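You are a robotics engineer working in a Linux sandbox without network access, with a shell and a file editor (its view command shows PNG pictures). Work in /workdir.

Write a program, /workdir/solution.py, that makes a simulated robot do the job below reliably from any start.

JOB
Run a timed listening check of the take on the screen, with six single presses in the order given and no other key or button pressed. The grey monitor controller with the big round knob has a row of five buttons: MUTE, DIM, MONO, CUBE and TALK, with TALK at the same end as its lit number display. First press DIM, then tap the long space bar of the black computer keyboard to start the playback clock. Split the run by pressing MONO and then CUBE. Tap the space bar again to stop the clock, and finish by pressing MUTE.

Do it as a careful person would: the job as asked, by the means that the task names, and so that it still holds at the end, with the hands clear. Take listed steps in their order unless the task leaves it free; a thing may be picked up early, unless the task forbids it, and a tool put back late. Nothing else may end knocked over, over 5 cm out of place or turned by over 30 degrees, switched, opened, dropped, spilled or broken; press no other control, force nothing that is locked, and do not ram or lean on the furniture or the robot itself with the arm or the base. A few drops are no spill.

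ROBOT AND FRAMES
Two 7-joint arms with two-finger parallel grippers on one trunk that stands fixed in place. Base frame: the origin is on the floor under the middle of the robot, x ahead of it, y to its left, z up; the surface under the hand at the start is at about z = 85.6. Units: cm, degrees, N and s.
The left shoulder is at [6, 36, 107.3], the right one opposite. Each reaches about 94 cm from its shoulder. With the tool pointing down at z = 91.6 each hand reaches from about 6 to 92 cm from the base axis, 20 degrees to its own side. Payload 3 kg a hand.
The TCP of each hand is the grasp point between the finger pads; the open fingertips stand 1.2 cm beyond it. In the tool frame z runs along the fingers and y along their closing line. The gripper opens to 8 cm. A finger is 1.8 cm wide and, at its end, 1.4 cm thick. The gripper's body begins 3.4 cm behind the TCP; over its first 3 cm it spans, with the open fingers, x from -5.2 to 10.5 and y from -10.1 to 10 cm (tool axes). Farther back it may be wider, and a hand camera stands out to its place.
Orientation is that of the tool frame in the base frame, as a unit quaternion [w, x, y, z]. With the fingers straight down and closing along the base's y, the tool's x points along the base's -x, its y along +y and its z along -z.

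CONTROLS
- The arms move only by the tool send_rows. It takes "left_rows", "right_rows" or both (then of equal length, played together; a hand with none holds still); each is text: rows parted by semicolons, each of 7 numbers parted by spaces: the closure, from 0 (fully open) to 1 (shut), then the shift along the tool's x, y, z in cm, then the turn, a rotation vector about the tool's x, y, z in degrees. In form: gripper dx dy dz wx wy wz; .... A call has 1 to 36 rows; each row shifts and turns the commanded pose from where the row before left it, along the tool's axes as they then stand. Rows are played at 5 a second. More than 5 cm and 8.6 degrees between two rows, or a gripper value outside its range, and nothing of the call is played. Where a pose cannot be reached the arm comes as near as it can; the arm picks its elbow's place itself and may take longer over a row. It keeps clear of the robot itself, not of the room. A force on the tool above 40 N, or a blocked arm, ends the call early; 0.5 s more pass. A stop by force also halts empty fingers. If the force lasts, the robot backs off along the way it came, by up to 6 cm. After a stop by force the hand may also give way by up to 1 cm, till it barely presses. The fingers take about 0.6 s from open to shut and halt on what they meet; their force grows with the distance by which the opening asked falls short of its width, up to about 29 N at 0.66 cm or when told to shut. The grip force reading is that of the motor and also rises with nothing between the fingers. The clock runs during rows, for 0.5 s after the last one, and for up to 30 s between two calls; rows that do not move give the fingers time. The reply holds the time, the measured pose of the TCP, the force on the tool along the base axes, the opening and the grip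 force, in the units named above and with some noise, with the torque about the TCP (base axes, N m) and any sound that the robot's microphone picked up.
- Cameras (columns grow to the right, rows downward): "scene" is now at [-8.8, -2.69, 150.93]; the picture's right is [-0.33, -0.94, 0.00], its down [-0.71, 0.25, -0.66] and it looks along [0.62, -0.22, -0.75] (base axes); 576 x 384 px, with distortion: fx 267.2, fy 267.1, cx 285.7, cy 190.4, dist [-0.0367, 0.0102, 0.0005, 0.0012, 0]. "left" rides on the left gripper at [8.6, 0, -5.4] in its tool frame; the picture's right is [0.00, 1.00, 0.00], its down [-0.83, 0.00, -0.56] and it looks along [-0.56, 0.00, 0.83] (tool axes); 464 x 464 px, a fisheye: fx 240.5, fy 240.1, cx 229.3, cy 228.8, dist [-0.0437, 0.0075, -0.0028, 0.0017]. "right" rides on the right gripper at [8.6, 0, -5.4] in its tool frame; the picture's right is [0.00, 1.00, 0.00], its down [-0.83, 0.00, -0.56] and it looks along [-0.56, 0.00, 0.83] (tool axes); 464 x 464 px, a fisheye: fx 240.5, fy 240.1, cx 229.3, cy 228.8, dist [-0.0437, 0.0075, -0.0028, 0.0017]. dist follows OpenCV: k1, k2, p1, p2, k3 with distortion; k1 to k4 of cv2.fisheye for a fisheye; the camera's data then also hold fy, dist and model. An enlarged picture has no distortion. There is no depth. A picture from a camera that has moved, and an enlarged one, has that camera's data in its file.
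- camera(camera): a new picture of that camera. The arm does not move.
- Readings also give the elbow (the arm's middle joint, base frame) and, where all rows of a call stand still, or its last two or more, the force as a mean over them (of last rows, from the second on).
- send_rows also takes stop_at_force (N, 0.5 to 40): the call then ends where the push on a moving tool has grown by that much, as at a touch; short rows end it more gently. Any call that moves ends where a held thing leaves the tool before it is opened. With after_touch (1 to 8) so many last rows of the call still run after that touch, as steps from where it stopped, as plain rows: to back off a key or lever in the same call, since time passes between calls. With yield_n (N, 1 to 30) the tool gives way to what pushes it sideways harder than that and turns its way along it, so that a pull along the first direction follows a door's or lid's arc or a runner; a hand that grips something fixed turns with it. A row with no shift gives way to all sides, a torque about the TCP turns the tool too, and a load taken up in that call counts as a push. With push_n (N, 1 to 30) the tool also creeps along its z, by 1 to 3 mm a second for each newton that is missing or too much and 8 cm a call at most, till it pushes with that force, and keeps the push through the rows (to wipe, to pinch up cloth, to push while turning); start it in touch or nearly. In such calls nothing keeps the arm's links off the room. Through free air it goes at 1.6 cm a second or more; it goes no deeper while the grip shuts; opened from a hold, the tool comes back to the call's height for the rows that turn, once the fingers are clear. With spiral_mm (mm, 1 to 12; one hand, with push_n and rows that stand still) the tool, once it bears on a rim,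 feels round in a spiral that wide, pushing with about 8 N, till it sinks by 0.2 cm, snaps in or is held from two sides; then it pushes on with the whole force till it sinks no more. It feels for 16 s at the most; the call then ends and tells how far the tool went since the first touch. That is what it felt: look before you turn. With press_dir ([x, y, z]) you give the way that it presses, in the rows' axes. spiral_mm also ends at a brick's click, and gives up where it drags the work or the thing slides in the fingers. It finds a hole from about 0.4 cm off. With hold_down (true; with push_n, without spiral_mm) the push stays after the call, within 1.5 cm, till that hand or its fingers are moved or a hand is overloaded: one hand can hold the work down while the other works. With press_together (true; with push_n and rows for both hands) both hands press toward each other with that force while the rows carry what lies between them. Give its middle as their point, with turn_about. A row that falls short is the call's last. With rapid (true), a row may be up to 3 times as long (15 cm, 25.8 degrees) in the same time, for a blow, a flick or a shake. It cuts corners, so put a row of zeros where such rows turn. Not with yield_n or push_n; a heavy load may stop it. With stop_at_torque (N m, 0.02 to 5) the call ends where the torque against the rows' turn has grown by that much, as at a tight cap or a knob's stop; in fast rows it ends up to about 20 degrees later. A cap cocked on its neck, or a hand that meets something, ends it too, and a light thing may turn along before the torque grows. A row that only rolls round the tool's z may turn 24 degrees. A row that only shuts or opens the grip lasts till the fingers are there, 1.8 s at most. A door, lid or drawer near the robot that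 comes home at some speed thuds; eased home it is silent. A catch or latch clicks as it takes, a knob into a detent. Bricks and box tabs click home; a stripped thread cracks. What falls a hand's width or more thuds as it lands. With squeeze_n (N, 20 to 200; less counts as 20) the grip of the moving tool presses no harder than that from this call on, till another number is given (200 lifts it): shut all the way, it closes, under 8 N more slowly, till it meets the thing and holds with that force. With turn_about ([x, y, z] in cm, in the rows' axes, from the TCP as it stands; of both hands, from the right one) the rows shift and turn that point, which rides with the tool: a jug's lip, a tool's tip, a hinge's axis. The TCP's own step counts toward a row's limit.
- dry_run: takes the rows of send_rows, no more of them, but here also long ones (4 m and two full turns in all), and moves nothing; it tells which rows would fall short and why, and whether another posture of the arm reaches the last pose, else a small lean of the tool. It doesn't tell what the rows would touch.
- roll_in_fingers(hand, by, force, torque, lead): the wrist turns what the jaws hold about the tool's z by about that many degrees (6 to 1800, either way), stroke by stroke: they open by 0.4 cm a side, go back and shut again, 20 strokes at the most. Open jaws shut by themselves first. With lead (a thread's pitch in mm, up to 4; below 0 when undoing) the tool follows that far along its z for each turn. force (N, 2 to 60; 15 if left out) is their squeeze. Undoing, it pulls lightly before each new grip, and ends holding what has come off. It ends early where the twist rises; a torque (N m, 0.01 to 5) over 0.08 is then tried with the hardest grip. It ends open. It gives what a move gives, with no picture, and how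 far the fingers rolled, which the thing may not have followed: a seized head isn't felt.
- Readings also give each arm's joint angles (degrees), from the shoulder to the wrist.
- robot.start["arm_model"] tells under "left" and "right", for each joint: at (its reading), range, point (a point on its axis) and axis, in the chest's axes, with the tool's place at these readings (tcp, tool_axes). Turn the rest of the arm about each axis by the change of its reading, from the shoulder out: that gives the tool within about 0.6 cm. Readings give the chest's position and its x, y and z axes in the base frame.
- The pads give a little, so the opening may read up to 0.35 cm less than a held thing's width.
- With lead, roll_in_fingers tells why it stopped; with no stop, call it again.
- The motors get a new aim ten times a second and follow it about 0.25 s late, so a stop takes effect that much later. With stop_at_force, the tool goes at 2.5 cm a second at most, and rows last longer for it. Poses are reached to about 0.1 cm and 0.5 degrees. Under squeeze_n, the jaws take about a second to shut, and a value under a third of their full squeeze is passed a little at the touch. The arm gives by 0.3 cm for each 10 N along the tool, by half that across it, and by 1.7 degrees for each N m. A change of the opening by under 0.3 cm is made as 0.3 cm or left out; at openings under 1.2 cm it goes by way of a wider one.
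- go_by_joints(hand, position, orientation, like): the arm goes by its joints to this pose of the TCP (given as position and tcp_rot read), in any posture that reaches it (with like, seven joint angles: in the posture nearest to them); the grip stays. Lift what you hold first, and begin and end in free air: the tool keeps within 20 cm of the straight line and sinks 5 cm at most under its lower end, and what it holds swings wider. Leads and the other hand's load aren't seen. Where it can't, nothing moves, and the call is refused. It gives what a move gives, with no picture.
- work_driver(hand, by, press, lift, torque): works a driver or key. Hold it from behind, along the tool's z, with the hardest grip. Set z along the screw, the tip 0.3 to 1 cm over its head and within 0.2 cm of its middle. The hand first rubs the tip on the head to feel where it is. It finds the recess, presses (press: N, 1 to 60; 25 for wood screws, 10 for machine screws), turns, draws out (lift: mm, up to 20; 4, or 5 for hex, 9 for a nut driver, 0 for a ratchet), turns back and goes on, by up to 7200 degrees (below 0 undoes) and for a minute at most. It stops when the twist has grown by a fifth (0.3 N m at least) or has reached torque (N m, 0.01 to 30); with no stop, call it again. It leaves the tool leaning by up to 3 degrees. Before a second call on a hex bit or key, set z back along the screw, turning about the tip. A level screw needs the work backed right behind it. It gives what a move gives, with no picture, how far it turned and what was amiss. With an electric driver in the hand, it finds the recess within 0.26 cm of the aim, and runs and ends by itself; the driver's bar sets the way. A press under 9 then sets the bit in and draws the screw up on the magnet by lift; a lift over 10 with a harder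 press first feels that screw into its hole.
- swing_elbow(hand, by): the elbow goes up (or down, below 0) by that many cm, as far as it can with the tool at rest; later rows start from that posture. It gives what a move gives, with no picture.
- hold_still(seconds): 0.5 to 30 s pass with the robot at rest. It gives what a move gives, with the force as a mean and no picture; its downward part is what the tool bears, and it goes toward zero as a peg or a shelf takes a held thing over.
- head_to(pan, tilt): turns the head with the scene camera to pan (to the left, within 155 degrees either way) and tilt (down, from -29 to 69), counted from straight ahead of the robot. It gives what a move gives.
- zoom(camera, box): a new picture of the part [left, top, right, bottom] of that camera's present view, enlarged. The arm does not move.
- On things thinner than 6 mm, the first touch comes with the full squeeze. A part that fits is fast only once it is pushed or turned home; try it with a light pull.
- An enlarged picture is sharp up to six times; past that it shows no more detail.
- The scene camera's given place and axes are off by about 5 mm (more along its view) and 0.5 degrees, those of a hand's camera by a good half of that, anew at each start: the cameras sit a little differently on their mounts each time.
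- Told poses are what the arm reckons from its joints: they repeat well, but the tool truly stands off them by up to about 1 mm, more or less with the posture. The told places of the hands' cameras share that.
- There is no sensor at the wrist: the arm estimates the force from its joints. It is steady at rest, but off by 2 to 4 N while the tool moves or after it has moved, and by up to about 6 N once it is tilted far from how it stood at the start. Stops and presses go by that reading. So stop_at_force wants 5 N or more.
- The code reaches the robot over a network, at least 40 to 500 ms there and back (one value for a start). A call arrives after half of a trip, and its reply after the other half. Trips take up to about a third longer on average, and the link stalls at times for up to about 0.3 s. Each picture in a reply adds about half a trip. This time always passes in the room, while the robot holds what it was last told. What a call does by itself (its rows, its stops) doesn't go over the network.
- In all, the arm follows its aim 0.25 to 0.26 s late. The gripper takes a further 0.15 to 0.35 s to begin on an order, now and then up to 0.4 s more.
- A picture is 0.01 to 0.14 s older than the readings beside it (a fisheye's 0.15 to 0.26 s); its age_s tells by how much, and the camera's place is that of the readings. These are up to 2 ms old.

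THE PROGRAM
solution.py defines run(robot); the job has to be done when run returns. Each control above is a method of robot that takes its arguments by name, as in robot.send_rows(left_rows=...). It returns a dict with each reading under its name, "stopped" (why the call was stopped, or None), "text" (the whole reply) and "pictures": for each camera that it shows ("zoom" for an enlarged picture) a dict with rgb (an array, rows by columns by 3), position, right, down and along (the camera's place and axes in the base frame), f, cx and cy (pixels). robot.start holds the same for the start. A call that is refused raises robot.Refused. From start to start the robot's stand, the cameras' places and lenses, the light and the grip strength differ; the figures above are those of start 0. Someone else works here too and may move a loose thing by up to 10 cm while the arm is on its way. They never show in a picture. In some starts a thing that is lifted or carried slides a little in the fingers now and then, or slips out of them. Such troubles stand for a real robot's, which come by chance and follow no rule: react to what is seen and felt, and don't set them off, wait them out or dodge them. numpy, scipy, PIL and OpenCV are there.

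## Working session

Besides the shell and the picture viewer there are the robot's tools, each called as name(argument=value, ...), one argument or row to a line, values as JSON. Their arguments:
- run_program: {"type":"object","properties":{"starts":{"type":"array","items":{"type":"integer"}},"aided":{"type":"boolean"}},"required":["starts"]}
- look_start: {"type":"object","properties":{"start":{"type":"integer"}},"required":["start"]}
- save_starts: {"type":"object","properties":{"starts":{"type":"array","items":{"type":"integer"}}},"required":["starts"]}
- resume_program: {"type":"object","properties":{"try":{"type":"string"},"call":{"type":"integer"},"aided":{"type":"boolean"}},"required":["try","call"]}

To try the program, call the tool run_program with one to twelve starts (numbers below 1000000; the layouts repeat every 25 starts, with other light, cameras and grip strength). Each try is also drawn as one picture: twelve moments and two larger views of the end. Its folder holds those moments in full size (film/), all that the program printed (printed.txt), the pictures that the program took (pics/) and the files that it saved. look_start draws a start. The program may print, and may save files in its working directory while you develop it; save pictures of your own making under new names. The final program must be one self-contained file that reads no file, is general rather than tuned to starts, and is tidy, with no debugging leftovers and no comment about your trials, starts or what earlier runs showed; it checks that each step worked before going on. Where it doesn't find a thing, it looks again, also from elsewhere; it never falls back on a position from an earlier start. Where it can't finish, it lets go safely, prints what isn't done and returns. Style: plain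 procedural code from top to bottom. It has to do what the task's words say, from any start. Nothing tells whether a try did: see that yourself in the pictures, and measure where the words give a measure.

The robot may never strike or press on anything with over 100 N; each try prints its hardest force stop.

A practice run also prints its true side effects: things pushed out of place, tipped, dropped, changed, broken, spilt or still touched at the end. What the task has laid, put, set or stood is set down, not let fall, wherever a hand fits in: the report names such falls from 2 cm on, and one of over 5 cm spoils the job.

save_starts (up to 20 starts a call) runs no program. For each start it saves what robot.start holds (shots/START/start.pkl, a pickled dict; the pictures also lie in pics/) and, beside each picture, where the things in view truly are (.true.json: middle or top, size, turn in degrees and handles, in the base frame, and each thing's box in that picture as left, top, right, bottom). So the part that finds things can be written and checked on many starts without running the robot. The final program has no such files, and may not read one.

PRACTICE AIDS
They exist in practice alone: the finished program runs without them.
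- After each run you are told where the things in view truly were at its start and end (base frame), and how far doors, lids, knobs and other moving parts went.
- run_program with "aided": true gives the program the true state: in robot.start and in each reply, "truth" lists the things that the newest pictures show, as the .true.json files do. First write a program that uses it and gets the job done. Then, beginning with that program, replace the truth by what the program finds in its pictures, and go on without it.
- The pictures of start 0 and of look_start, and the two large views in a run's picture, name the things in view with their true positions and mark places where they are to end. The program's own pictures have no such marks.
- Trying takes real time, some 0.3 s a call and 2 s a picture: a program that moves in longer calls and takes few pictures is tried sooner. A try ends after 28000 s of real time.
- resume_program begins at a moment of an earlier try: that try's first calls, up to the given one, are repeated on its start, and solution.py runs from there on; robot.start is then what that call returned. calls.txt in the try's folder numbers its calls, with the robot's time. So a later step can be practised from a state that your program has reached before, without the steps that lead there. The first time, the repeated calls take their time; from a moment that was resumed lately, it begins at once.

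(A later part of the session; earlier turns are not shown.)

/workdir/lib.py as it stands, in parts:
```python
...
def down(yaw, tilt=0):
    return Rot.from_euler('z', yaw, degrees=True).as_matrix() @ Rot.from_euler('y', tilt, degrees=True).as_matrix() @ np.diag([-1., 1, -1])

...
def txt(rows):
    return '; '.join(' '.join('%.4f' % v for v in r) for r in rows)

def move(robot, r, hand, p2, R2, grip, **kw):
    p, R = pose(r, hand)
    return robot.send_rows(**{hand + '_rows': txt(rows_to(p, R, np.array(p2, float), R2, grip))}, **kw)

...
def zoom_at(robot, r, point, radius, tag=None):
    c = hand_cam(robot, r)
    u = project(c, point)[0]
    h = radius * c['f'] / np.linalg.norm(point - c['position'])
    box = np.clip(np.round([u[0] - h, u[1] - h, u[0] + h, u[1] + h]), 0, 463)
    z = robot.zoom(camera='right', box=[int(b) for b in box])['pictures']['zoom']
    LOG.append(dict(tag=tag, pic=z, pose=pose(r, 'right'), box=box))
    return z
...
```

View /workdir/pics/a.png

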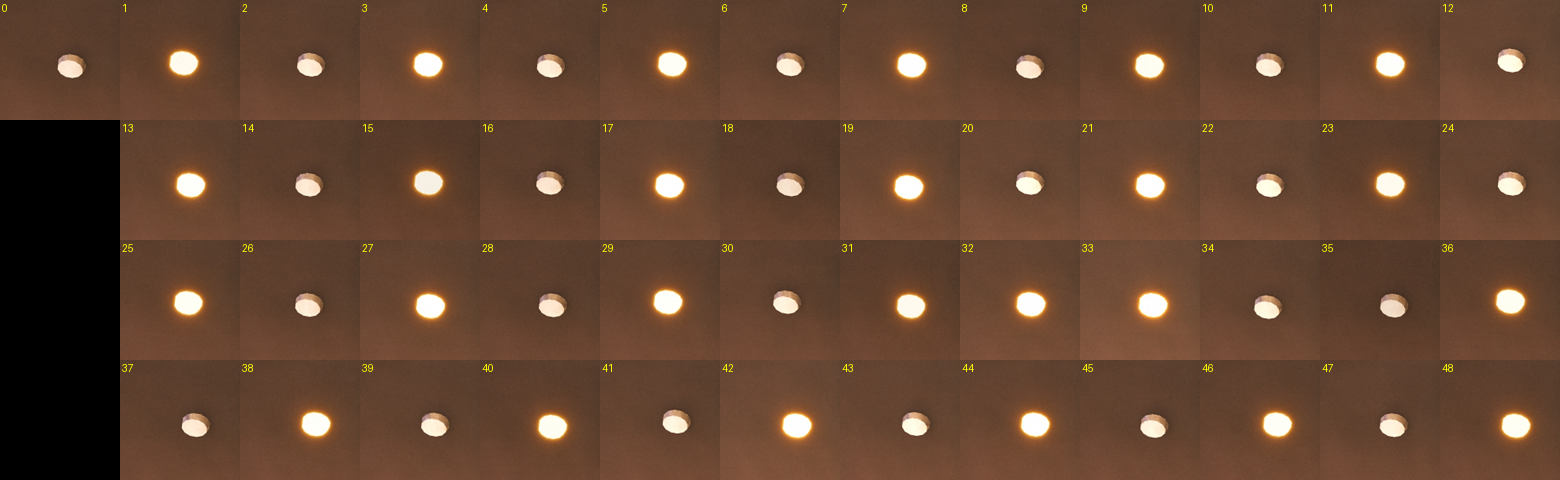

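```bash
cd /workdir; cat >> lib.py <<'E'

def halo(rgb):
    im = rgb.astype(np.float32)
    g = cv2.GaussianBlur(im[..., 1], (0, 0), 3)
    c = g[110:354, 110:354]
    y, x = np.unravel_index(cv2.GaussianBlur(c, (0, 0), 8).argmax(), c.shape)
    n, lab = cv2.connectedComponents((g > (np.median(c) * 0.6 + c.max() * 0.4)).astype(np.uint8))
    d = cv2.distanceTransform((lab != lab[y + 110, x + 110]).astype(np.uint8), cv2.DIST_L2, 3)
    return im[..., 0][(d > 3) & (d < 9)].mean() / im[..., 0][(d > 25) & (d < 35)].mean()
E
python - <<'E'
import glob,sys
sys.path.insert(0,'/workdir')
from lib import *
from PIL import Image
print(np.round([halo(np.array(Image.open(f))) for f in sorted(glob.glob('/workdir/runs/007_start1/pics/*zoom.png'))],2))
E
cat > body.py <<'E'
def lampval(robot, r, lamp):
    return round(float(halo(zoom_at(robot, r, lamp, 0.5, 'lamp')['rgb'])), 2)

def run(robot):
    r = robot.start
    T = {t['name']: t for t in r['truth']}
    g = 0.65
    r = move(robot, r, 'left', [38, 48, 116], down(0), 0)
    R = Rot.from_euler('y', -10.4, degrees=True).as_matrix() @ down(90)
    top = np.array(T['dim button']['handles'][0])
    r = move(robot, r, 'right', top + [0, 0, 12], R, g)
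    tip = np.array([0, -(r['right_grip_width'] / 2 + 0.7), 1.2])
    goal = top - R @ (tip + [0, 0, 1.5])
    lamp = top + [1.8, 0, 0]
    r = move(robot, r, 'right', goal, R, g)
    D = lambda d: [g, 0, 0, d, 0, 0, 0]
    r = robot.send_rows(right_rows=txt([D(0.7), D(0.7)]))
    for d in [0.04] * 11 + [-0.04] * 9 + [0.04] * 9:
        r = robot.send_rows(right_rows=txt([D(d), D(0)]))
        now = [t['now'] for t in r['truth'] if t['name'] == 'dim button']
        print(d, now, r.get('heard'), r['right_position'][2], lampval(robot, r, lamp))
    r = move(robot, r, 'right', goal, R, g)
    print('double', lampval(robot, r, lamp))
    for n in (1, 2, 4):
        r = robot.send_rows(right_rows=txt([D(0.5)] * 2 + [D(0.25)] * 4 + [D(-0.8 / n)] * n + [D(0.8 / n)] * n + [D(0)] + [D(-1)] * 2))
        print(n, r.get('heard'), r['stopped'], lampval(robot, r, lamp))
        r = move(robot, r, 'right', goal, R, g)
E
cat lib.py body.py > solution.py
```

```text
[1.02 1.36 1.05 1.34 1.05 1.35 1.05 1.34 1.05 1.36 1.04 1.36 1.03 1.34
 1.03 1.36 1.03 1.34 1.05 1.34 1.03 1.33 1.04 1.36 1.02 1.35 1.03 1.35
 1.05 1.35 1.02 1.36 1.33 1.32 1.04 1.03 1.36 1.04 1.35 1.05 1.36 1.04
 1.32 1.04 1.33 1.03 1.35 1.04 1.36]
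```

run_program(
  starts=[1],
  aided=true,
)

```text
start 1: the program ran to its end; ended at 69 s after 73 calls; force stops 0; side effects: none; picture: runs/008_start1/film.png
truly, at the start (base frame, cm): dim button middle [41.7, 11.3, 89.4], slid to -0.0 (shut 0.0, open 0.2); Space key middle [58.7, -19.0, 87.3], slid to -0.0 (shut 0.0, open 0.3); mono button middle [41.7, 8.9, 89.4], slid to -0.0 (shut 0.0, open 0.2); cube button middle [41.7, 6.5, 89.4], slid to -0.0 (shut 0.0, open 0.2); mute button middle [41.7, 13.7, 89.4], slid to -0.0 (shut 0.0, open 0.2); upper equaliser input knob middle [79.5, -10.5, 109.4], turned to 0.0 degrees (shut -135.0, open 135.0); upper equaliser gain knob middle [79.5, -18.7, 109.5], turned to -68.0 degrees (shut -135.0, open 135.0); upper equaliser phase button middle [80.2, -15.2, 108.8], slid to -0.0 (shut 0.0, open 0.2); upper equaliser line button middle [80.2, -13.5, 108.8], slid to -0.0 (shut 0.0, open 0.2); upper equaliser low knob middle [79.5, -22.7, 109.4], turned to 0.0 degrees (shut -135.0, open 135.0); lower equaliser input knob middle [79.5, -10.5, 105.2], turned to -68.0 degrees (shut -135.0, open 135.0); lower equaliser gain knob middle [79.5, -18.7, 105.1], turned to 0.0 degrees (shut -135.0, open 135.0); lower equaliser phase button middle [80.2, -15.2, 104.6], slid to -0.0 (shut 0.0, open 0.2); lower equaliser low knob middle [79.5, -22.7, 105.1], turned to 68.0 degrees (shut -135.0, open 135.0); upper equaliser mid knob middle [79.5, -26.7, 109.4], turned to 0.0 degrees (shut -135.0, open 135.0); main volume knob middle [47.9, 9.3, 91.2], turned to -68.0 degrees (shut -135.0, open 135.0)
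truly, at the end (base frame, cm): dim button middle [41.7, 11.3, 89.4], slid to -0.0 (shut 0.0, open 0.2); Space key middle [58.7, -19.0, 87.3], slid to -0.0 (shut 0.0, open 0.3); mono button middle [41.7, 8.9, 89.4], slid to -0.0 (shut 0.0, open 0.2); cube button middle [41.7, 6.5, 89.4], slid to -0.0 (shut 0.0, open 0.2); mute button middle [41.7, 13.7, 89.4], slid to -0.0 (shut 0.0, open 0.2); talk button middle [41.7, 4.1, 89.4], slid to -0.0 (shut 0.0, open 0.2); monitor controller middle [47.1, 8.9, 88.5], turned -90.0 degrees; main volume knob middle [47.8, 9.3, 91.2], turned to -68.0 degrees (shut -135.0, open 135.0); pick tin middle [47.5, 24.5, 86.7], turned -90.0 degrees; Ctrl key middle [58.4, -7.3, 87.3], slid to -0.0 (shut 0.0, open 0.3); Fn key middle [58.4, -9.6, 87.3], slid to -0.0 (shut 0.0, open 0.3); Shift key middle [60.3, -8.1, 87.3], slid to -0.0 (shut 0.0, open 0.3); valve stand middle [56.5, 35.0, 87.0], turned -86.0 degrees; Caps key middle [62.1, -7.6, 87.3], slid to -0.0 (shut 0.0, open 0.3); Alt key middle [58.5, -12.0, 87.3], slid to -0.0 (shut 0.0, open 0.3); guitar pick middle [44.0, 51.7, 85.7], turned 10.0 degrees
truly, parts that move: dim button slides from 0 (shut) to 2 (open) mm: -0 at the start, -0 to 2 on the way, -0 at the end; Space key slides from 0 (shut) to 3 (open) mm: -0 at the start, -0 to -0 on the way, -0 at the end; mono button slides from 0 (shut) to 2 (open) mm: -0 at the start, -0 to -0 on the way, -0 at the end; cube button slides from 0 (shut) to 2 (open) mm: -0 at the start, -0 to -0 on the way, -0 at the end; mute button slides from 0 (shut) to 2 (open) mm: -0 at the start, -0 to -0 on the way, -0 at the end; upper equaliser input knob turns from -135 (shut) to 135 (open) degrees: 0 at the start, 0 to 0 on the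 way, 0 at the end; upper equaliser gain knob turns from -135 (shut) to 135 (open) degrees: -68 at the start, -68 to -68 on the way, -68 at the end; upper equaliser phase button slides from 0 (shut) to 2 (open) mm: -0 at the start, -0 to -0 on the way, -0 at the end
0.04 [-0.0] None 90.57 1.01
0.04 [-0.0] None 90.47 1.0
0.04 [-0.0] None 90.48 1.0
0.04 [-0.0] None 90.39 0.94
0.04 [-0.0] None 90.39 0.94
0.04 [-0.0] None 90.39 0.94
0.04 [0.05] None 90.32 0.95
0.04 [0.11] click 90.27 1.38
0.04 [0.1] None 90.27 1.37
0.04 [0.17] None 90.24 1.37
0.04 [0.2] None 90.2 1.37
-0.04 [0.2] None 90.2 1.38
-0.04 [0.14] None 90.26 1.39
-0.04 [0.14] None 90.26 1.36
-0.04 [0.1] None 90.32 1.39
-0.04 [0.06] None 90.37 1.37
-0.04 [0.02] None 90.38 1.4
-0.04 [-0.0] None 90.4 1.39
-0.04 [-0.0] None 90.41 1.39
-0.04 [-0.0] None 90.52 1.39
0.04 [-0.0] None 90.42 1.38
0.04 [-0.0] None 90.42 1.39
0.04 [-0.0] None 90.42 1.37
0.04 [0.05] None 90.37 1.39
0.04 [0.05] None 90.34 1.37
0.04 [0.1] click 90.29 0.94
0.04 [0.14] None 90.23 0.95
0.04 [0.14] None 90.24 0.95
0.04 [0.18] None 90.2 0.94
double 1.1
1 click None 1.07
2 click, click None 1.08
4 click, click None 1.09
```

```bash
cd /workdir; cat > body.py <<'E'
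def lampval(robot, r, lamp):
    return round(float(halo(zoom_at(robot, r, lamp, 0.5, 'lamp')['rgb'])), 2)

def run(robot):
    rng = np.random.default_rng(int(robot.start['left_position'][0] * 100))
    r = robot.start
    T = {t['name']: t for t in r['truth']}
    g = 0.65
    r = move(robot, r, 'left', [38, 48, 116], down(0), 0)
    R = Rot.from_euler('y', -10.4, degrees=True).as_matrix() @ down(90)
    top = np.array(T['dim button']['handles'][0])
    r = move(robot, r, 'right', top + [0, 0, 12], R, g)
    tip = np.array([0, -(r['right_grip_width'] / 2 + 0.7), 1.2])
    goal = top - R @ (tip + [0, 0, 1.5])
    lamp = top + [1.8, 0, 0]
    r = move(robot, r, 'right', goal, R, g)
    v = lampval(robot, r, lamp)
    D = lambda d: [g, 0, 0, d, 0, 0, 0]
    styles = {
     'A': ([D(0.5)] * 2 + [D(0.25)] * 4 + [D(-1.75)] * 1 + [D(-0.25)], dict(stop_at_force=7, after_touch=2)),
     'E': ([D(0.5)] * 2 + [D(0.2)] * 5 + [D(-1)] * 2, {}),
     'G': ([D(0.5)] * 2 + [D(0.2)] * 6 + [D(0)] * 2 + [D(-1)] * 2, dict(stop_at_force=7, after_touch=2)),
    }
    for s, (rows, kw) in styles.items():
        out = []
        for i in range(30):
            r = robot.send_rows(right_rows=txt(rows), **kw)
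            h = r.get('heard'); t = [k for k in r if k.startswith('a touch')]; st = r['stopped']
            r = move(robot, r, 'right', goal + R @ (rng.uniform(-1, 1, 3) * [0.3, 0.3, 0.1]), R, g)
            v2 = lampval(robot, r, lamp)
            out.append('%s%s%s%s%s' % (v2, '' if h == 'click' else '[%s]' % h, 't' + t[0][15:17] if t else '', '' if abs(v2 - v) > .1 else ' SAME', ' STOP' if st else ''))
            v = v2
        print(s, ', '.join(out))
E
cat lib.py body.py > solution.py
```

```text
(no output)
```

run_program(
  starts=[1,2,3],
  aided=true,
)

```text
start 1: the program ran to its end; ended at 395 s after 274 calls; force stops 0; side effects: none; picture: runs/009_start1/film.png
truly, at the start (base frame, cm): dim button middle [41.7, 11.3, 89.4], slid to -0.0 (shut 0.0, open 0.2); Space key middle [58.7, -19.0, 87.3], slid to -0.0 (shut 0.0, open 0.3); mono button middle [41.7, 8.9, 89.4], slid to -0.0 (shut 0.0, open 0.2); cube button middle [41.7, 6.5, 89.4], slid to -0.0 (shut 0.0, open 0.2); mute button middle [41.7, 13.7, 89.4], slid to -0.0 (shut 0.0, open 0.2); upper equaliser input knob middle [79.5, -10.5, 109.4], turned to 0.0 degrees (shut -135.0, open 135.0); upper equaliser gain knob middle [79.5, -18.7, 109.5], turned to -68.0 degrees (shut -135.0, open 135.0); upper equaliser phase button middle [80.2, -15.2, 108.8], slid to -0.0 (shut 0.0, open 0.2); upper equaliser line button middle [80.2, -13.5, 108.8], slid to -0.0 (shut 0.0, open 0.2); upper equaliser low knob middle [79.5, -22.7, 109.4], turned to 0.0 degrees (shut -135.0, open 135.0); lower equaliser input knob middle [79.5, -10.5, 105.2], turned to -68.0 degrees (shut -135.0, open 135.0); lower equaliser gain knob middle [79.5, -18.7, 105.1], turned to 0.0 degrees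 (shut -135.0, open 135.0); lower equaliser phase button middle [80.2, -15.2, 104.6], slid to -0.0 (shut 0.0, open 0.2); lower equaliser low knob middle [79.5, -22.7, 105.1], turned to 68.0 degrees (shut -135.0, open 135.0); upper equaliser mid knob middle [79.5, -26.7, 109.4], turned to 0.0 degrees (shut -135.0, open 135.0); main volume knob middle [47.9, 9.3, 91.2], turned to -68.0 degrees (shut -135.0, open 135.0)
truly, at the end (base frame, cm): dim button middle [41.8, 11.3, 89.4], slid to -0.0 (shut 0.0, open 0.2); Space key middle [58.7, -19.0, 87.3], slid to -0.0 (shut 0.0, open 0.3); mono button middle [41.8, 8.9, 89.4], slid to -0.0 (shut 0.0, open 0.2); cube button middle [41.8, 6.5, 89.4], slid to -0.0 (shut 0.0, open 0.2); mute button middle [41.8, 13.7, 89.4], slid to -0.0 (shut 0.0, open 0.2); talk button middle [41.8, 4.1, 89.4], slid to -0.0 (shut 0.0, open 0.2); monitor controller middle [47.2, 8.9, 88.5], turned -90.0 degrees; main volume knob middle [48.0, 9.3, 91.2], turned to -68.0 degrees (shut -135.0, open 135.0); pick tin middle [47.5, 24.5, 86.7], turned -90.0 degrees; Ctrl key middle [58.4, -7.3, 87.3], slid to -0.0 (shut 0.0, open 0.3); Fn key middle [58.4, -9.6, 87.3], slid to -0.0 (shut 0.0, open 0.3); Shift key middle [60.3, -8.1, 87.3], slid to -0.0 (shut 0.0, open 0.3); Caps key middle [62.1, -7.6, 87.3], slid to -0.0 (shut 0.0, open 0.3); valve stand middle [56.5, 35.0, 87.0], turned -86.0 degrees; Alt key middle [58.5, -12.0, 87.3], slid to -0.0 (shut 0.0, open 0.3); Z key middle [60.4, -11.2, 87.3], slid to -0.0 (shut 0.0, open 0.3)
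truly, parts that move: dim button slides from 0 (shut) to 2 (open) mm: -0 at the start, -0 to -0 on the way, -0 at the end; Space key slides from 0 (shut) to 3 (open) mm: -0 at the start, -0 to -0 on the way, -0 at the end; mono button slides from 0 (shut) to 2 (open) mm: -0 at the start, -0 to -0 on the way, -0 at the end; cube button slides from 0 (shut) to 2 (open) mm: -0 at the start, -0 to -0 on the way, -0 at the end; mute button slides from 0 (shut) to 2 (open) mm: -0 at the start, -0 to -0 on the way, -0 at the end; upper equaliser input knob turns from -135 (shut) to 135 (open) degrees: 0 at the start, 0 to 0 on the way, 0 at the end; upper equaliser gain knob turns from -135 (shut) to 135 (open) degrees: -68 at the start, -68 to -68 on the way, -68 at the end; upper equaliser phase button slides from 0 (shut) to 2 (open) mm: -0 at the start, -0 to -0 on the way, -0 at the end
A 1.35t7;, 1.04, 1.35t7;, 1.01t7;, 1.35t7;, 1.03t7;, 1.36t7;, 1.05t7;, 1.38t7;, 1.03, 1.35, 1.01t7;, 1.34, 1.07, 1.32, 1.02t7;, 1.35, 1.03, 1.33, 1.04, 1.33, 1.04, 1.33, 1.05, 1.04 SAME, 1.33t7;, 1.04, 1.35t7;, 1.03t7;, 1.35
E 1.01, 1.05 SAME, 1.38, 1.04, 1.36, 1.03, 1.36, 1.03, 1.35, 1.02, 1.36, 1.03, 1.34, 1.03, 1.35, 1.05, 1.34, 1.03, 1.35, 1.03, 1.35, 1.05, 1.38, 1.04, 1.34, 1.03, 1.35, 1.0, 1.34, 1.04
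G 1.38t8;, 1.02t7;, 1.37t9;, 1.04t9;, 1.36t8;, 1.04t9;, 1.37t8;, 1.03t8;, 1.36t8;, 1.02t10, 1.36t9;, 1.05t8;, 1.33t8;, 1.01t8;, 1.35t9;, 1.03t9;, 1.36t8;, 1.36t8; SAME, 1.04t8;, 1.37t10, 1.36t10 SAME, 1.01t9;, 1.34t9;, 1.02t9;, 1.36t8;, 1.03t9;, 1.33t9;, 1.03t9;, 1.03t9; SAME, 1.33t8;

start 2: the program ran to its end; ended at 353 s after 274 calls; force stops 0; side effects: none; picture: runs/009_start2/film.png
truly, at the start (base frame, cm): dim button middle [36.7, 11.3, 89.4], slid to -0.0 (shut 0.0, open 0.2); Space key middle [53.7, -19.0, 87.3], slid to -0.0 (shut 0.0, open 0.3); mono button middle [36.7, 8.9, 89.4], slid to -0.0 (shut 0.0, open 0.2); cube button middle [36.7, 6.5, 89.4], slid to -0.0 (shut 0.0, open 0.2); mute button middle [36.7, 13.7, 89.4], slid to -0.0 (shut 0.0, open 0.2); power sequencer valve button middle [75.2, 27.8, 108.8], slid to -0.0 (shut 0.0, open 0.2); power sequencer rack button middle [75.2, 29.9, 108.8], slid to -0.0 (shut 0.0, open 0.2); power sequencer amp button middle [75.2, 25.7, 108.8], slid to -0.0 (shut 0.0, open 0.2); power sequencer desk button middle [75.2, 32.0, 108.8], slid to -0.0 (shut 0.0, open 0.2); power sequencer main button middle [75.2, 34.1, 108.8], slid to -0.0 (shut 0.0, open 0.2); audio interface pad button middle [75.2, 33.0, 105.7], slid to -0.0 (shut 0.0, open 0.2); audio interface tone button middle [75.2, 34.7, 105.7], slid to -0.0 (shut 0.0, open 0.2); audio interface meter button middle [75.2, 33.0, 103.8], slid to -0.0 (shut 0.0, open 0.2); audio interface link button middle [75.2, 34.7, 103.8], slid to -0.0 (shut 0.0, open 0.2); audio interface gain knob middle [74.5, 37.4, 105.0], turned to 0.0 degrees (shut -135.0, open 135.0); upper preamp trim knob middle [74.5, 34.0, 100.3],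 turned to 0.0 degrees (shut -135.0, open 135.0)
truly, at the end (base frame, cm): dim button middle [36.6, 11.3, 89.4], slid to -0.0 (shut 0.0, open 0.2); Space key middle [53.7, -19.0, 87.3], slid to -0.0 (shut 0.0, open 0.3); mono button middle [36.6, 8.9, 89.4], slid to -0.0 (shut 0.0, open 0.2); cube button middle [36.6, 6.5, 89.4], slid to -0.0 (shut 0.0, open 0.2); mute button middle [36.6, 13.7, 89.4], slid to -0.0 (shut 0.0, open 0.2); talk button middle [36.6, 4.1, 89.4], slid to -0.0 (shut 0.0, open 0.2); monitor controller middle [42.0, 8.9, 88.5], turned -90.0 degrees; main volume knob middle [42.8, 9.3, 91.2], turned to -68.0 degrees (shut -135.0, open 135.0); pick tin middle [42.5, 24.5, 86.7], turned -90.0 degrees; Ctrl key middle [53.4, -7.2, 87.3], slid to -0.0 (shut 0.0, open 0.3); Fn key middle [53.4, -9.6, 87.3], slid to -0.0 (shut 0.0, open 0.3); Shift key middle [55.3, -8.1, 87.3], slid to -0.0 (shut 0.0, open 0.3); valve stand middle [51.5, 35.0, 87.0], turned -86.0 degrees; spare valve middle [51.3, 37.7, 91.7], turned -86.0 degrees; Caps key middle [57.1, -7.6, 87.3], slid to -0.0 (shut 0.0, open 0.3); guitar pick middle [39.0, 51.7, 85.7], turned 10.0 degrees
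truly, parts that move: dim button slides from 0 (shut) to 2 (open) mm: -0 at the start, -0 to -0 on the way, -0 at the end; Space key slides from 0 (shut) to 3 (open) mm: -0 at the start, -0 to -0 on the way, -0 at the end; mono button slides from 0 (shut) to 2 (open) mm: -0 at the start, -0 to -0 on the way, -0 at the end; cube button slides from 0 (shut) to 2 (open) mm: -0 at the start, -0 to -0 on the way, -0 at the end; mute button slides from 0 (shut) to 2 (open) mm: -0 at the start, -0 to -0 on the way, -0 at the end; power sequencer valve button slides from 0 (shut) to 2 (open) mm: -0 at the start, -0 to -0 on the way, -0 at the end; power sequencer rack button slides from 0 (shut) to 2 (open) mm: -0 at the start, -0 to -0 on the way, -0 at the end; power sequencer amp button slides from 0 (shut) to 2 (open) mm: -0 at the start, -0 to -0 on the way, -0 at the end
A 1.34t7;, 1.05t7;, 1.36t7;, 1.0t7;, 1.38t7;, 0.98t7;, 1.36, 1.36t7; SAME, 0.97, 1.38t7;, 1.02t7;, 1.35t7;, 1.02t7;, 1.37t7;, 1.0t7;, 1.35t7;, 1.05, 1.36t7;, 1.04, 1.37t7;, 1.01, 1.36t7;, 1.0t7;, 1.36t7;, 1.0t7;, 1.35t7;, 1.0t7;, 1.38t7;, 1.0t7;, 1.34t7;
E 1.0, 1.37, 1.02, 1.36, 1.01, 1.34, 1.02, 1.37, 1.01, 1.35, 1.01, 1.36, 1.04, 1.36, 1.0, 1.36, 1.38 SAME, 1.0, 1.35, 1.01, 1.39, 1.03, 1.35, 1.0, 1.38, 1.01, 1.03 SAME, 1.35, 1.03, 1.35
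G 1.01t8;, 1.38t9;, 1.01t8;, 1.36t8;, 1.0t9;, 1.37t8;, 1.01t9;, 1.39t7;, 1.37t9; SAME, 1.03t8;, 1.39t8;, 1.0t8;, 1.33t8;, 1.01t8;, 1.36t8;, 1.01t8;, 1.37t8;, 1.0t8;, 1.36t8;, 1.0t8;, 1.36t8;, 1.01t8;, 1.38t7;, 1.01t8;, 1.37t8;, 1.0t9;, 1.38t9;, 1.0t8;, 1.35t7;, 1.0t8;

start 3: the program ran to its end; ended at 366 s after 274 calls; force stops 0; side effects: none; picture: runs/009_start3/film.png
truly, at the start (base frame, cm): dim button middle [36.7, 6.3, 89.4], slid to -0.0 (shut 0.0, open 0.2); Space key middle [53.7, -24.0, 87.3], slid to -0.0 (shut 0.0, open 0.3); mono button middle [36.7, 3.9, 89.4], slid to -0.0 (shut 0.0, open 0.2); cube button middle [36.7, 1.5, 89.4], slid to -0.0 (shut 0.0, open 0.2); mute button middle [36.7, 8.7, 89.4], slid to -0.0 (shut 0.0, open 0.2); power sequencer rack button middle [75.2, 24.8, 108.8], slid to -0.0 (shut 0.0, open 0.2); power sequencer desk button middle [75.2, 26.9, 108.8], slid to -0.0 (shut 0.0, open 0.2); power sequencer valve button middle [75.2, 22.7, 108.8], slid to -0.0 (shut 0.0, open 0.2); power sequencer main button middle [75.2, 29.0, 108.8], slid to -0.0 (shut 0.0, open 0.2); audio interface pad button middle [75.2, 27.9, 105.7], slid to -0.0 (shut 0.0, open 0.2); power sequencer amp button middle [75.2, 20.6, 108.8], slid to -0.0 (shut 0.0, open 0.2); audio interface tone button middle [75.2, 29.6, 105.7], slid to -0.0 (shut 0.0, open 0.2); audio interface meter button middle [75.2, 27.9, 103.8], slid to -0.0 (shut 0.0, open 0.2); audio interface link button middle [75.2, 29.6, 103.8], slid to -0.0 (shut 0.0, open 0.2); audio interface gain knob middle [74.5, 32.4, 105.0], turned to 0.0 degrees (shut -135.0, open 135.0); upper preamp trim knob middle [74.5, 29.0, 100.3], turned to 0.0 degrees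 (shut -135.0, open 135.0)
truly, at the end (base frame, cm): dim button middle [36.7, 6.3, 89.4], slid to -0.0 (shut 0.0, open 0.2); Space key middle [53.7, -24.0, 87.3], slid to -0.0 (shut 0.0, open 0.3); mono button middle [36.7, 3.9, 89.4], slid to -0.0 (shut 0.0, open 0.2); cube button middle [36.7, 1.5, 89.4], slid to -0.0 (shut 0.0, open 0.2); mute button middle [36.7, 8.7, 89.4], slid to -0.0 (shut 0.0, open 0.2); talk button middle [36.7, -0.9, 89.4], slid to -0.0 (shut 0.0, open 0.2); monitor controller middle [42.1, 3.9, 88.5], turned -90.0 degrees; main volume knob middle [42.9, 4.3, 91.2], turned to -68.0 degrees (shut -135.0, open 135.0); pick tin middle [42.5, 19.5, 86.7], turned -90.0 degrees; Ctrl key middle [53.4, -12.3, 87.3], slid to -0.0 (shut 0.0, open 0.3); Fn key middle [53.4, -14.6, 87.3], slid to -0.0 (shut 0.0, open 0.3); Shift key middle [55.3, -13.1, 87.3], slid to -0.0 (shut 0.0, open 0.3); valve stand middle [51.5, 30.0, 87.0], turned -86.0 degrees; Caps key middle [57.1, -12.6, 87.3], slid to -0.0 (shut 0.0, open 0.3); guitar pick middle [39.0, 46.7, 85.7], turned 10.0 degrees; Alt key middle [53.5, -17.0, 87.3], slid to -0.0 (shut 0.0, open 0.3)
truly, parts that move: dim button slides from 0 (shut) to 2 (open) mm: -0 at the start, -0 to -0 on the way, -0 at the end; Space key slides from 0 (shut) to 3 (open) mm: -0 at the start, -0 to -0 on the way, -0 at the end; mono button slides from 0 (shut) to 2 (open) mm: -0 at the start, -0 to -0 on the way, -0 at the end; cube button slides from 0 (shut) to 2 (open) mm: -0 at the start, -0 to -0 on the way, -0 at the end; mute button slides from 0 (shut) to 2 (open) mm: -0 at the start, -0 to -0 on the way, -0 at the end; power sequencer rack button slides from 0 (shut) to 2 (open) mm: -0 at the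 start, -0 to -0 on the way, -0 at the end; power sequencer desk button slides from 0 (shut) to 2 (open) mm: -0 at the start, -0 to -0 on the way, -0 at the end; power sequencer valve button slides from 0 (shut) to 2 (open) mm: -0 at the start, -0 to -0 on the way, -0 at the end
A 1.38t7;, 1.03t7;, 1.36, 1.33 SAME, 1.05t7;, 1.36t7;, 1.06t7;, 1.36t7;, 1.04, 1.33t7;, 1.03, 1.01t7; SAME, 1.37t7;, 1.0t7;, 1.35t7;, 1.06t7;, 1.33t7;, 1.04t7;, 1.37, 1.02t7;, 1.32t7;, 1.02, 1.33, 1.04t7;, 1.35t7;, 1.01t7;, 1.34t7;, 1.04, 1.37t7;, 1.01
E 1.33, 1.04, 1.37, 1.02, 1.36, 0.99, 1.33, 1.04, 1.36, 1.04, 1.33, 1.01, 1.33, 1.06, 1.0 SAME, 1.32, 1.02, 1.34, 1.02, 1.37, 1.03, 1.34, 1.03, 1.32, 1.01, 1.36, 1.03, 1.36, 1.03, 1.33
G 1.02t8;, 1.35t9;, 1.03t8;, 1.37t8;, 1.0t9;, 1.33t9;, 1.07t8;, 1.37t8;, 1.01, 1.32t8;, 1.03t9;, 1.34t8;, 1.03t8;, 1.31t9;, 1.0t9;, 1.31t8;, 1.02t8;, 1.35t8;, 1.01t9;, 1.31t8;, 1.05t8;, 1.32t8;, 1.03t8;, 1.37t8;, 0.98t8;, 1.31t8;, 1.02t9;, 1.33t8;, 1.02t9;, 1.31t8;
```

```bash
cd /workdir; python - <<'E'
import pickle,numpy as np
for s in (1,2,3):
    d=pickle.load(open(f'shots/{s}/start.pkl','rb'))
    rng=np.random.default_rng(int(d['left_position'][0]*100))
    off=[np.zeros(3)]+[rng.uniform(-1,1,3)*[.3,.3,.1] for _ in range(90)]
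    res=[x for l in open(f'runs/009_start{s}/printed.txt') for x in l.strip()[2:].split(', ')]
    for i,x in enumerate(res):
        if 'SAME' in x: print(s,i,np.round(off[i],2))
E
cat > body.py <<'E'
def lampval(robot, r, lamp):
    return round(float(halo(zoom_at(robot, r, lamp, 0.5, 'lamp')['rgb'])), 2)

def run(robot):
    rng = np.random.default_rng(int(robot.start['left_position'][0] * 100))
    r = robot.start
    T = {t['name']: t for t in r['truth']}
    g = 0.65
    r = move(robot, r, 'left', [38, 48, 116], down(0), 0)
    R = Rot.from_euler('y', -10.4, degrees=True).as_matrix() @ down(90)
    top = np.array(T['dim button']['handles'][0])
    r = move(robot, r, 'right', top + [0, 0, 12], R, g)
    tip = np.array([0, -(r['right_grip_width'] / 2 + 0.7), 1.2])
    goal = top - R @ (tip + [0, 0, 0.5])
    lamp = top + [1.8, 0, 0]
    r = move(robot, r, 'right', goal - R[:, 2] * 2, R, g)
    r = move(robot, r, 'right', goal, R, g)
    v = lampval(robot, r, lamp)
    D = lambda d: [g, 0, 0, d, 0, 0, 0]
    off = np.zeros(3)
    for i in range(70):
        r = robot.send_rows(right_rows=txt([D(0.2)] * 5))
        h1, s1, f1 = r.get('heard'), r['stopped'], r['right_wrist_force']
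        now = [t['now'] for t in r['truth'] if t['name'] == 'dim button']
        v1 = lampval(robot, r, lamp)
        new = rng.uniform(-1, 1, 3) * [0.3, 0.3, 0.05]
        r = robot.send_rows(right_rows=txt([D(-1.0), [g, *(new - off), 0, 0, 0]]))
        h2, s2 = r.get('heard'), r['stopped']
        if s1 or s2: r = move(robot, r, 'right', goal + R @ new, R, g)
        v2 = lampval(robot, r, lamp)
        if abs(v1 - v) < .12 or abs(v2 - v1) > .17 or h1 != 'click' or h2 or s1 or s2:
            print(i, np.round(off, 2), v, v1, v2, h1, h2, s1, s2, f1, now)
        v, off = v2, new
E
cat lib.py body.py > solution.py
```

```text
1 24 [ 0.07 -0.22 -0.04]
1 31 [-0.04 -0.29 -0.  ]
1 77 [-0.07 -0.18  0.03]
1 80 [-0.17  0.05 -0.07]
1 88 [0.29 0.1  0.1 ]
2 7 [-0.08 -0.26 -0.05]
2 46 [-0.02 -0.22 -0.1 ]
2 56 [0.17 0.16 0.09]
2 68 [-0.29  0.16 -0.06]
3 3 [-0.03  0.21 -0.07]
3 11 [0.07 0.29 0.1 ]
3 44 [ 0.06 -0.09  0.03]
```

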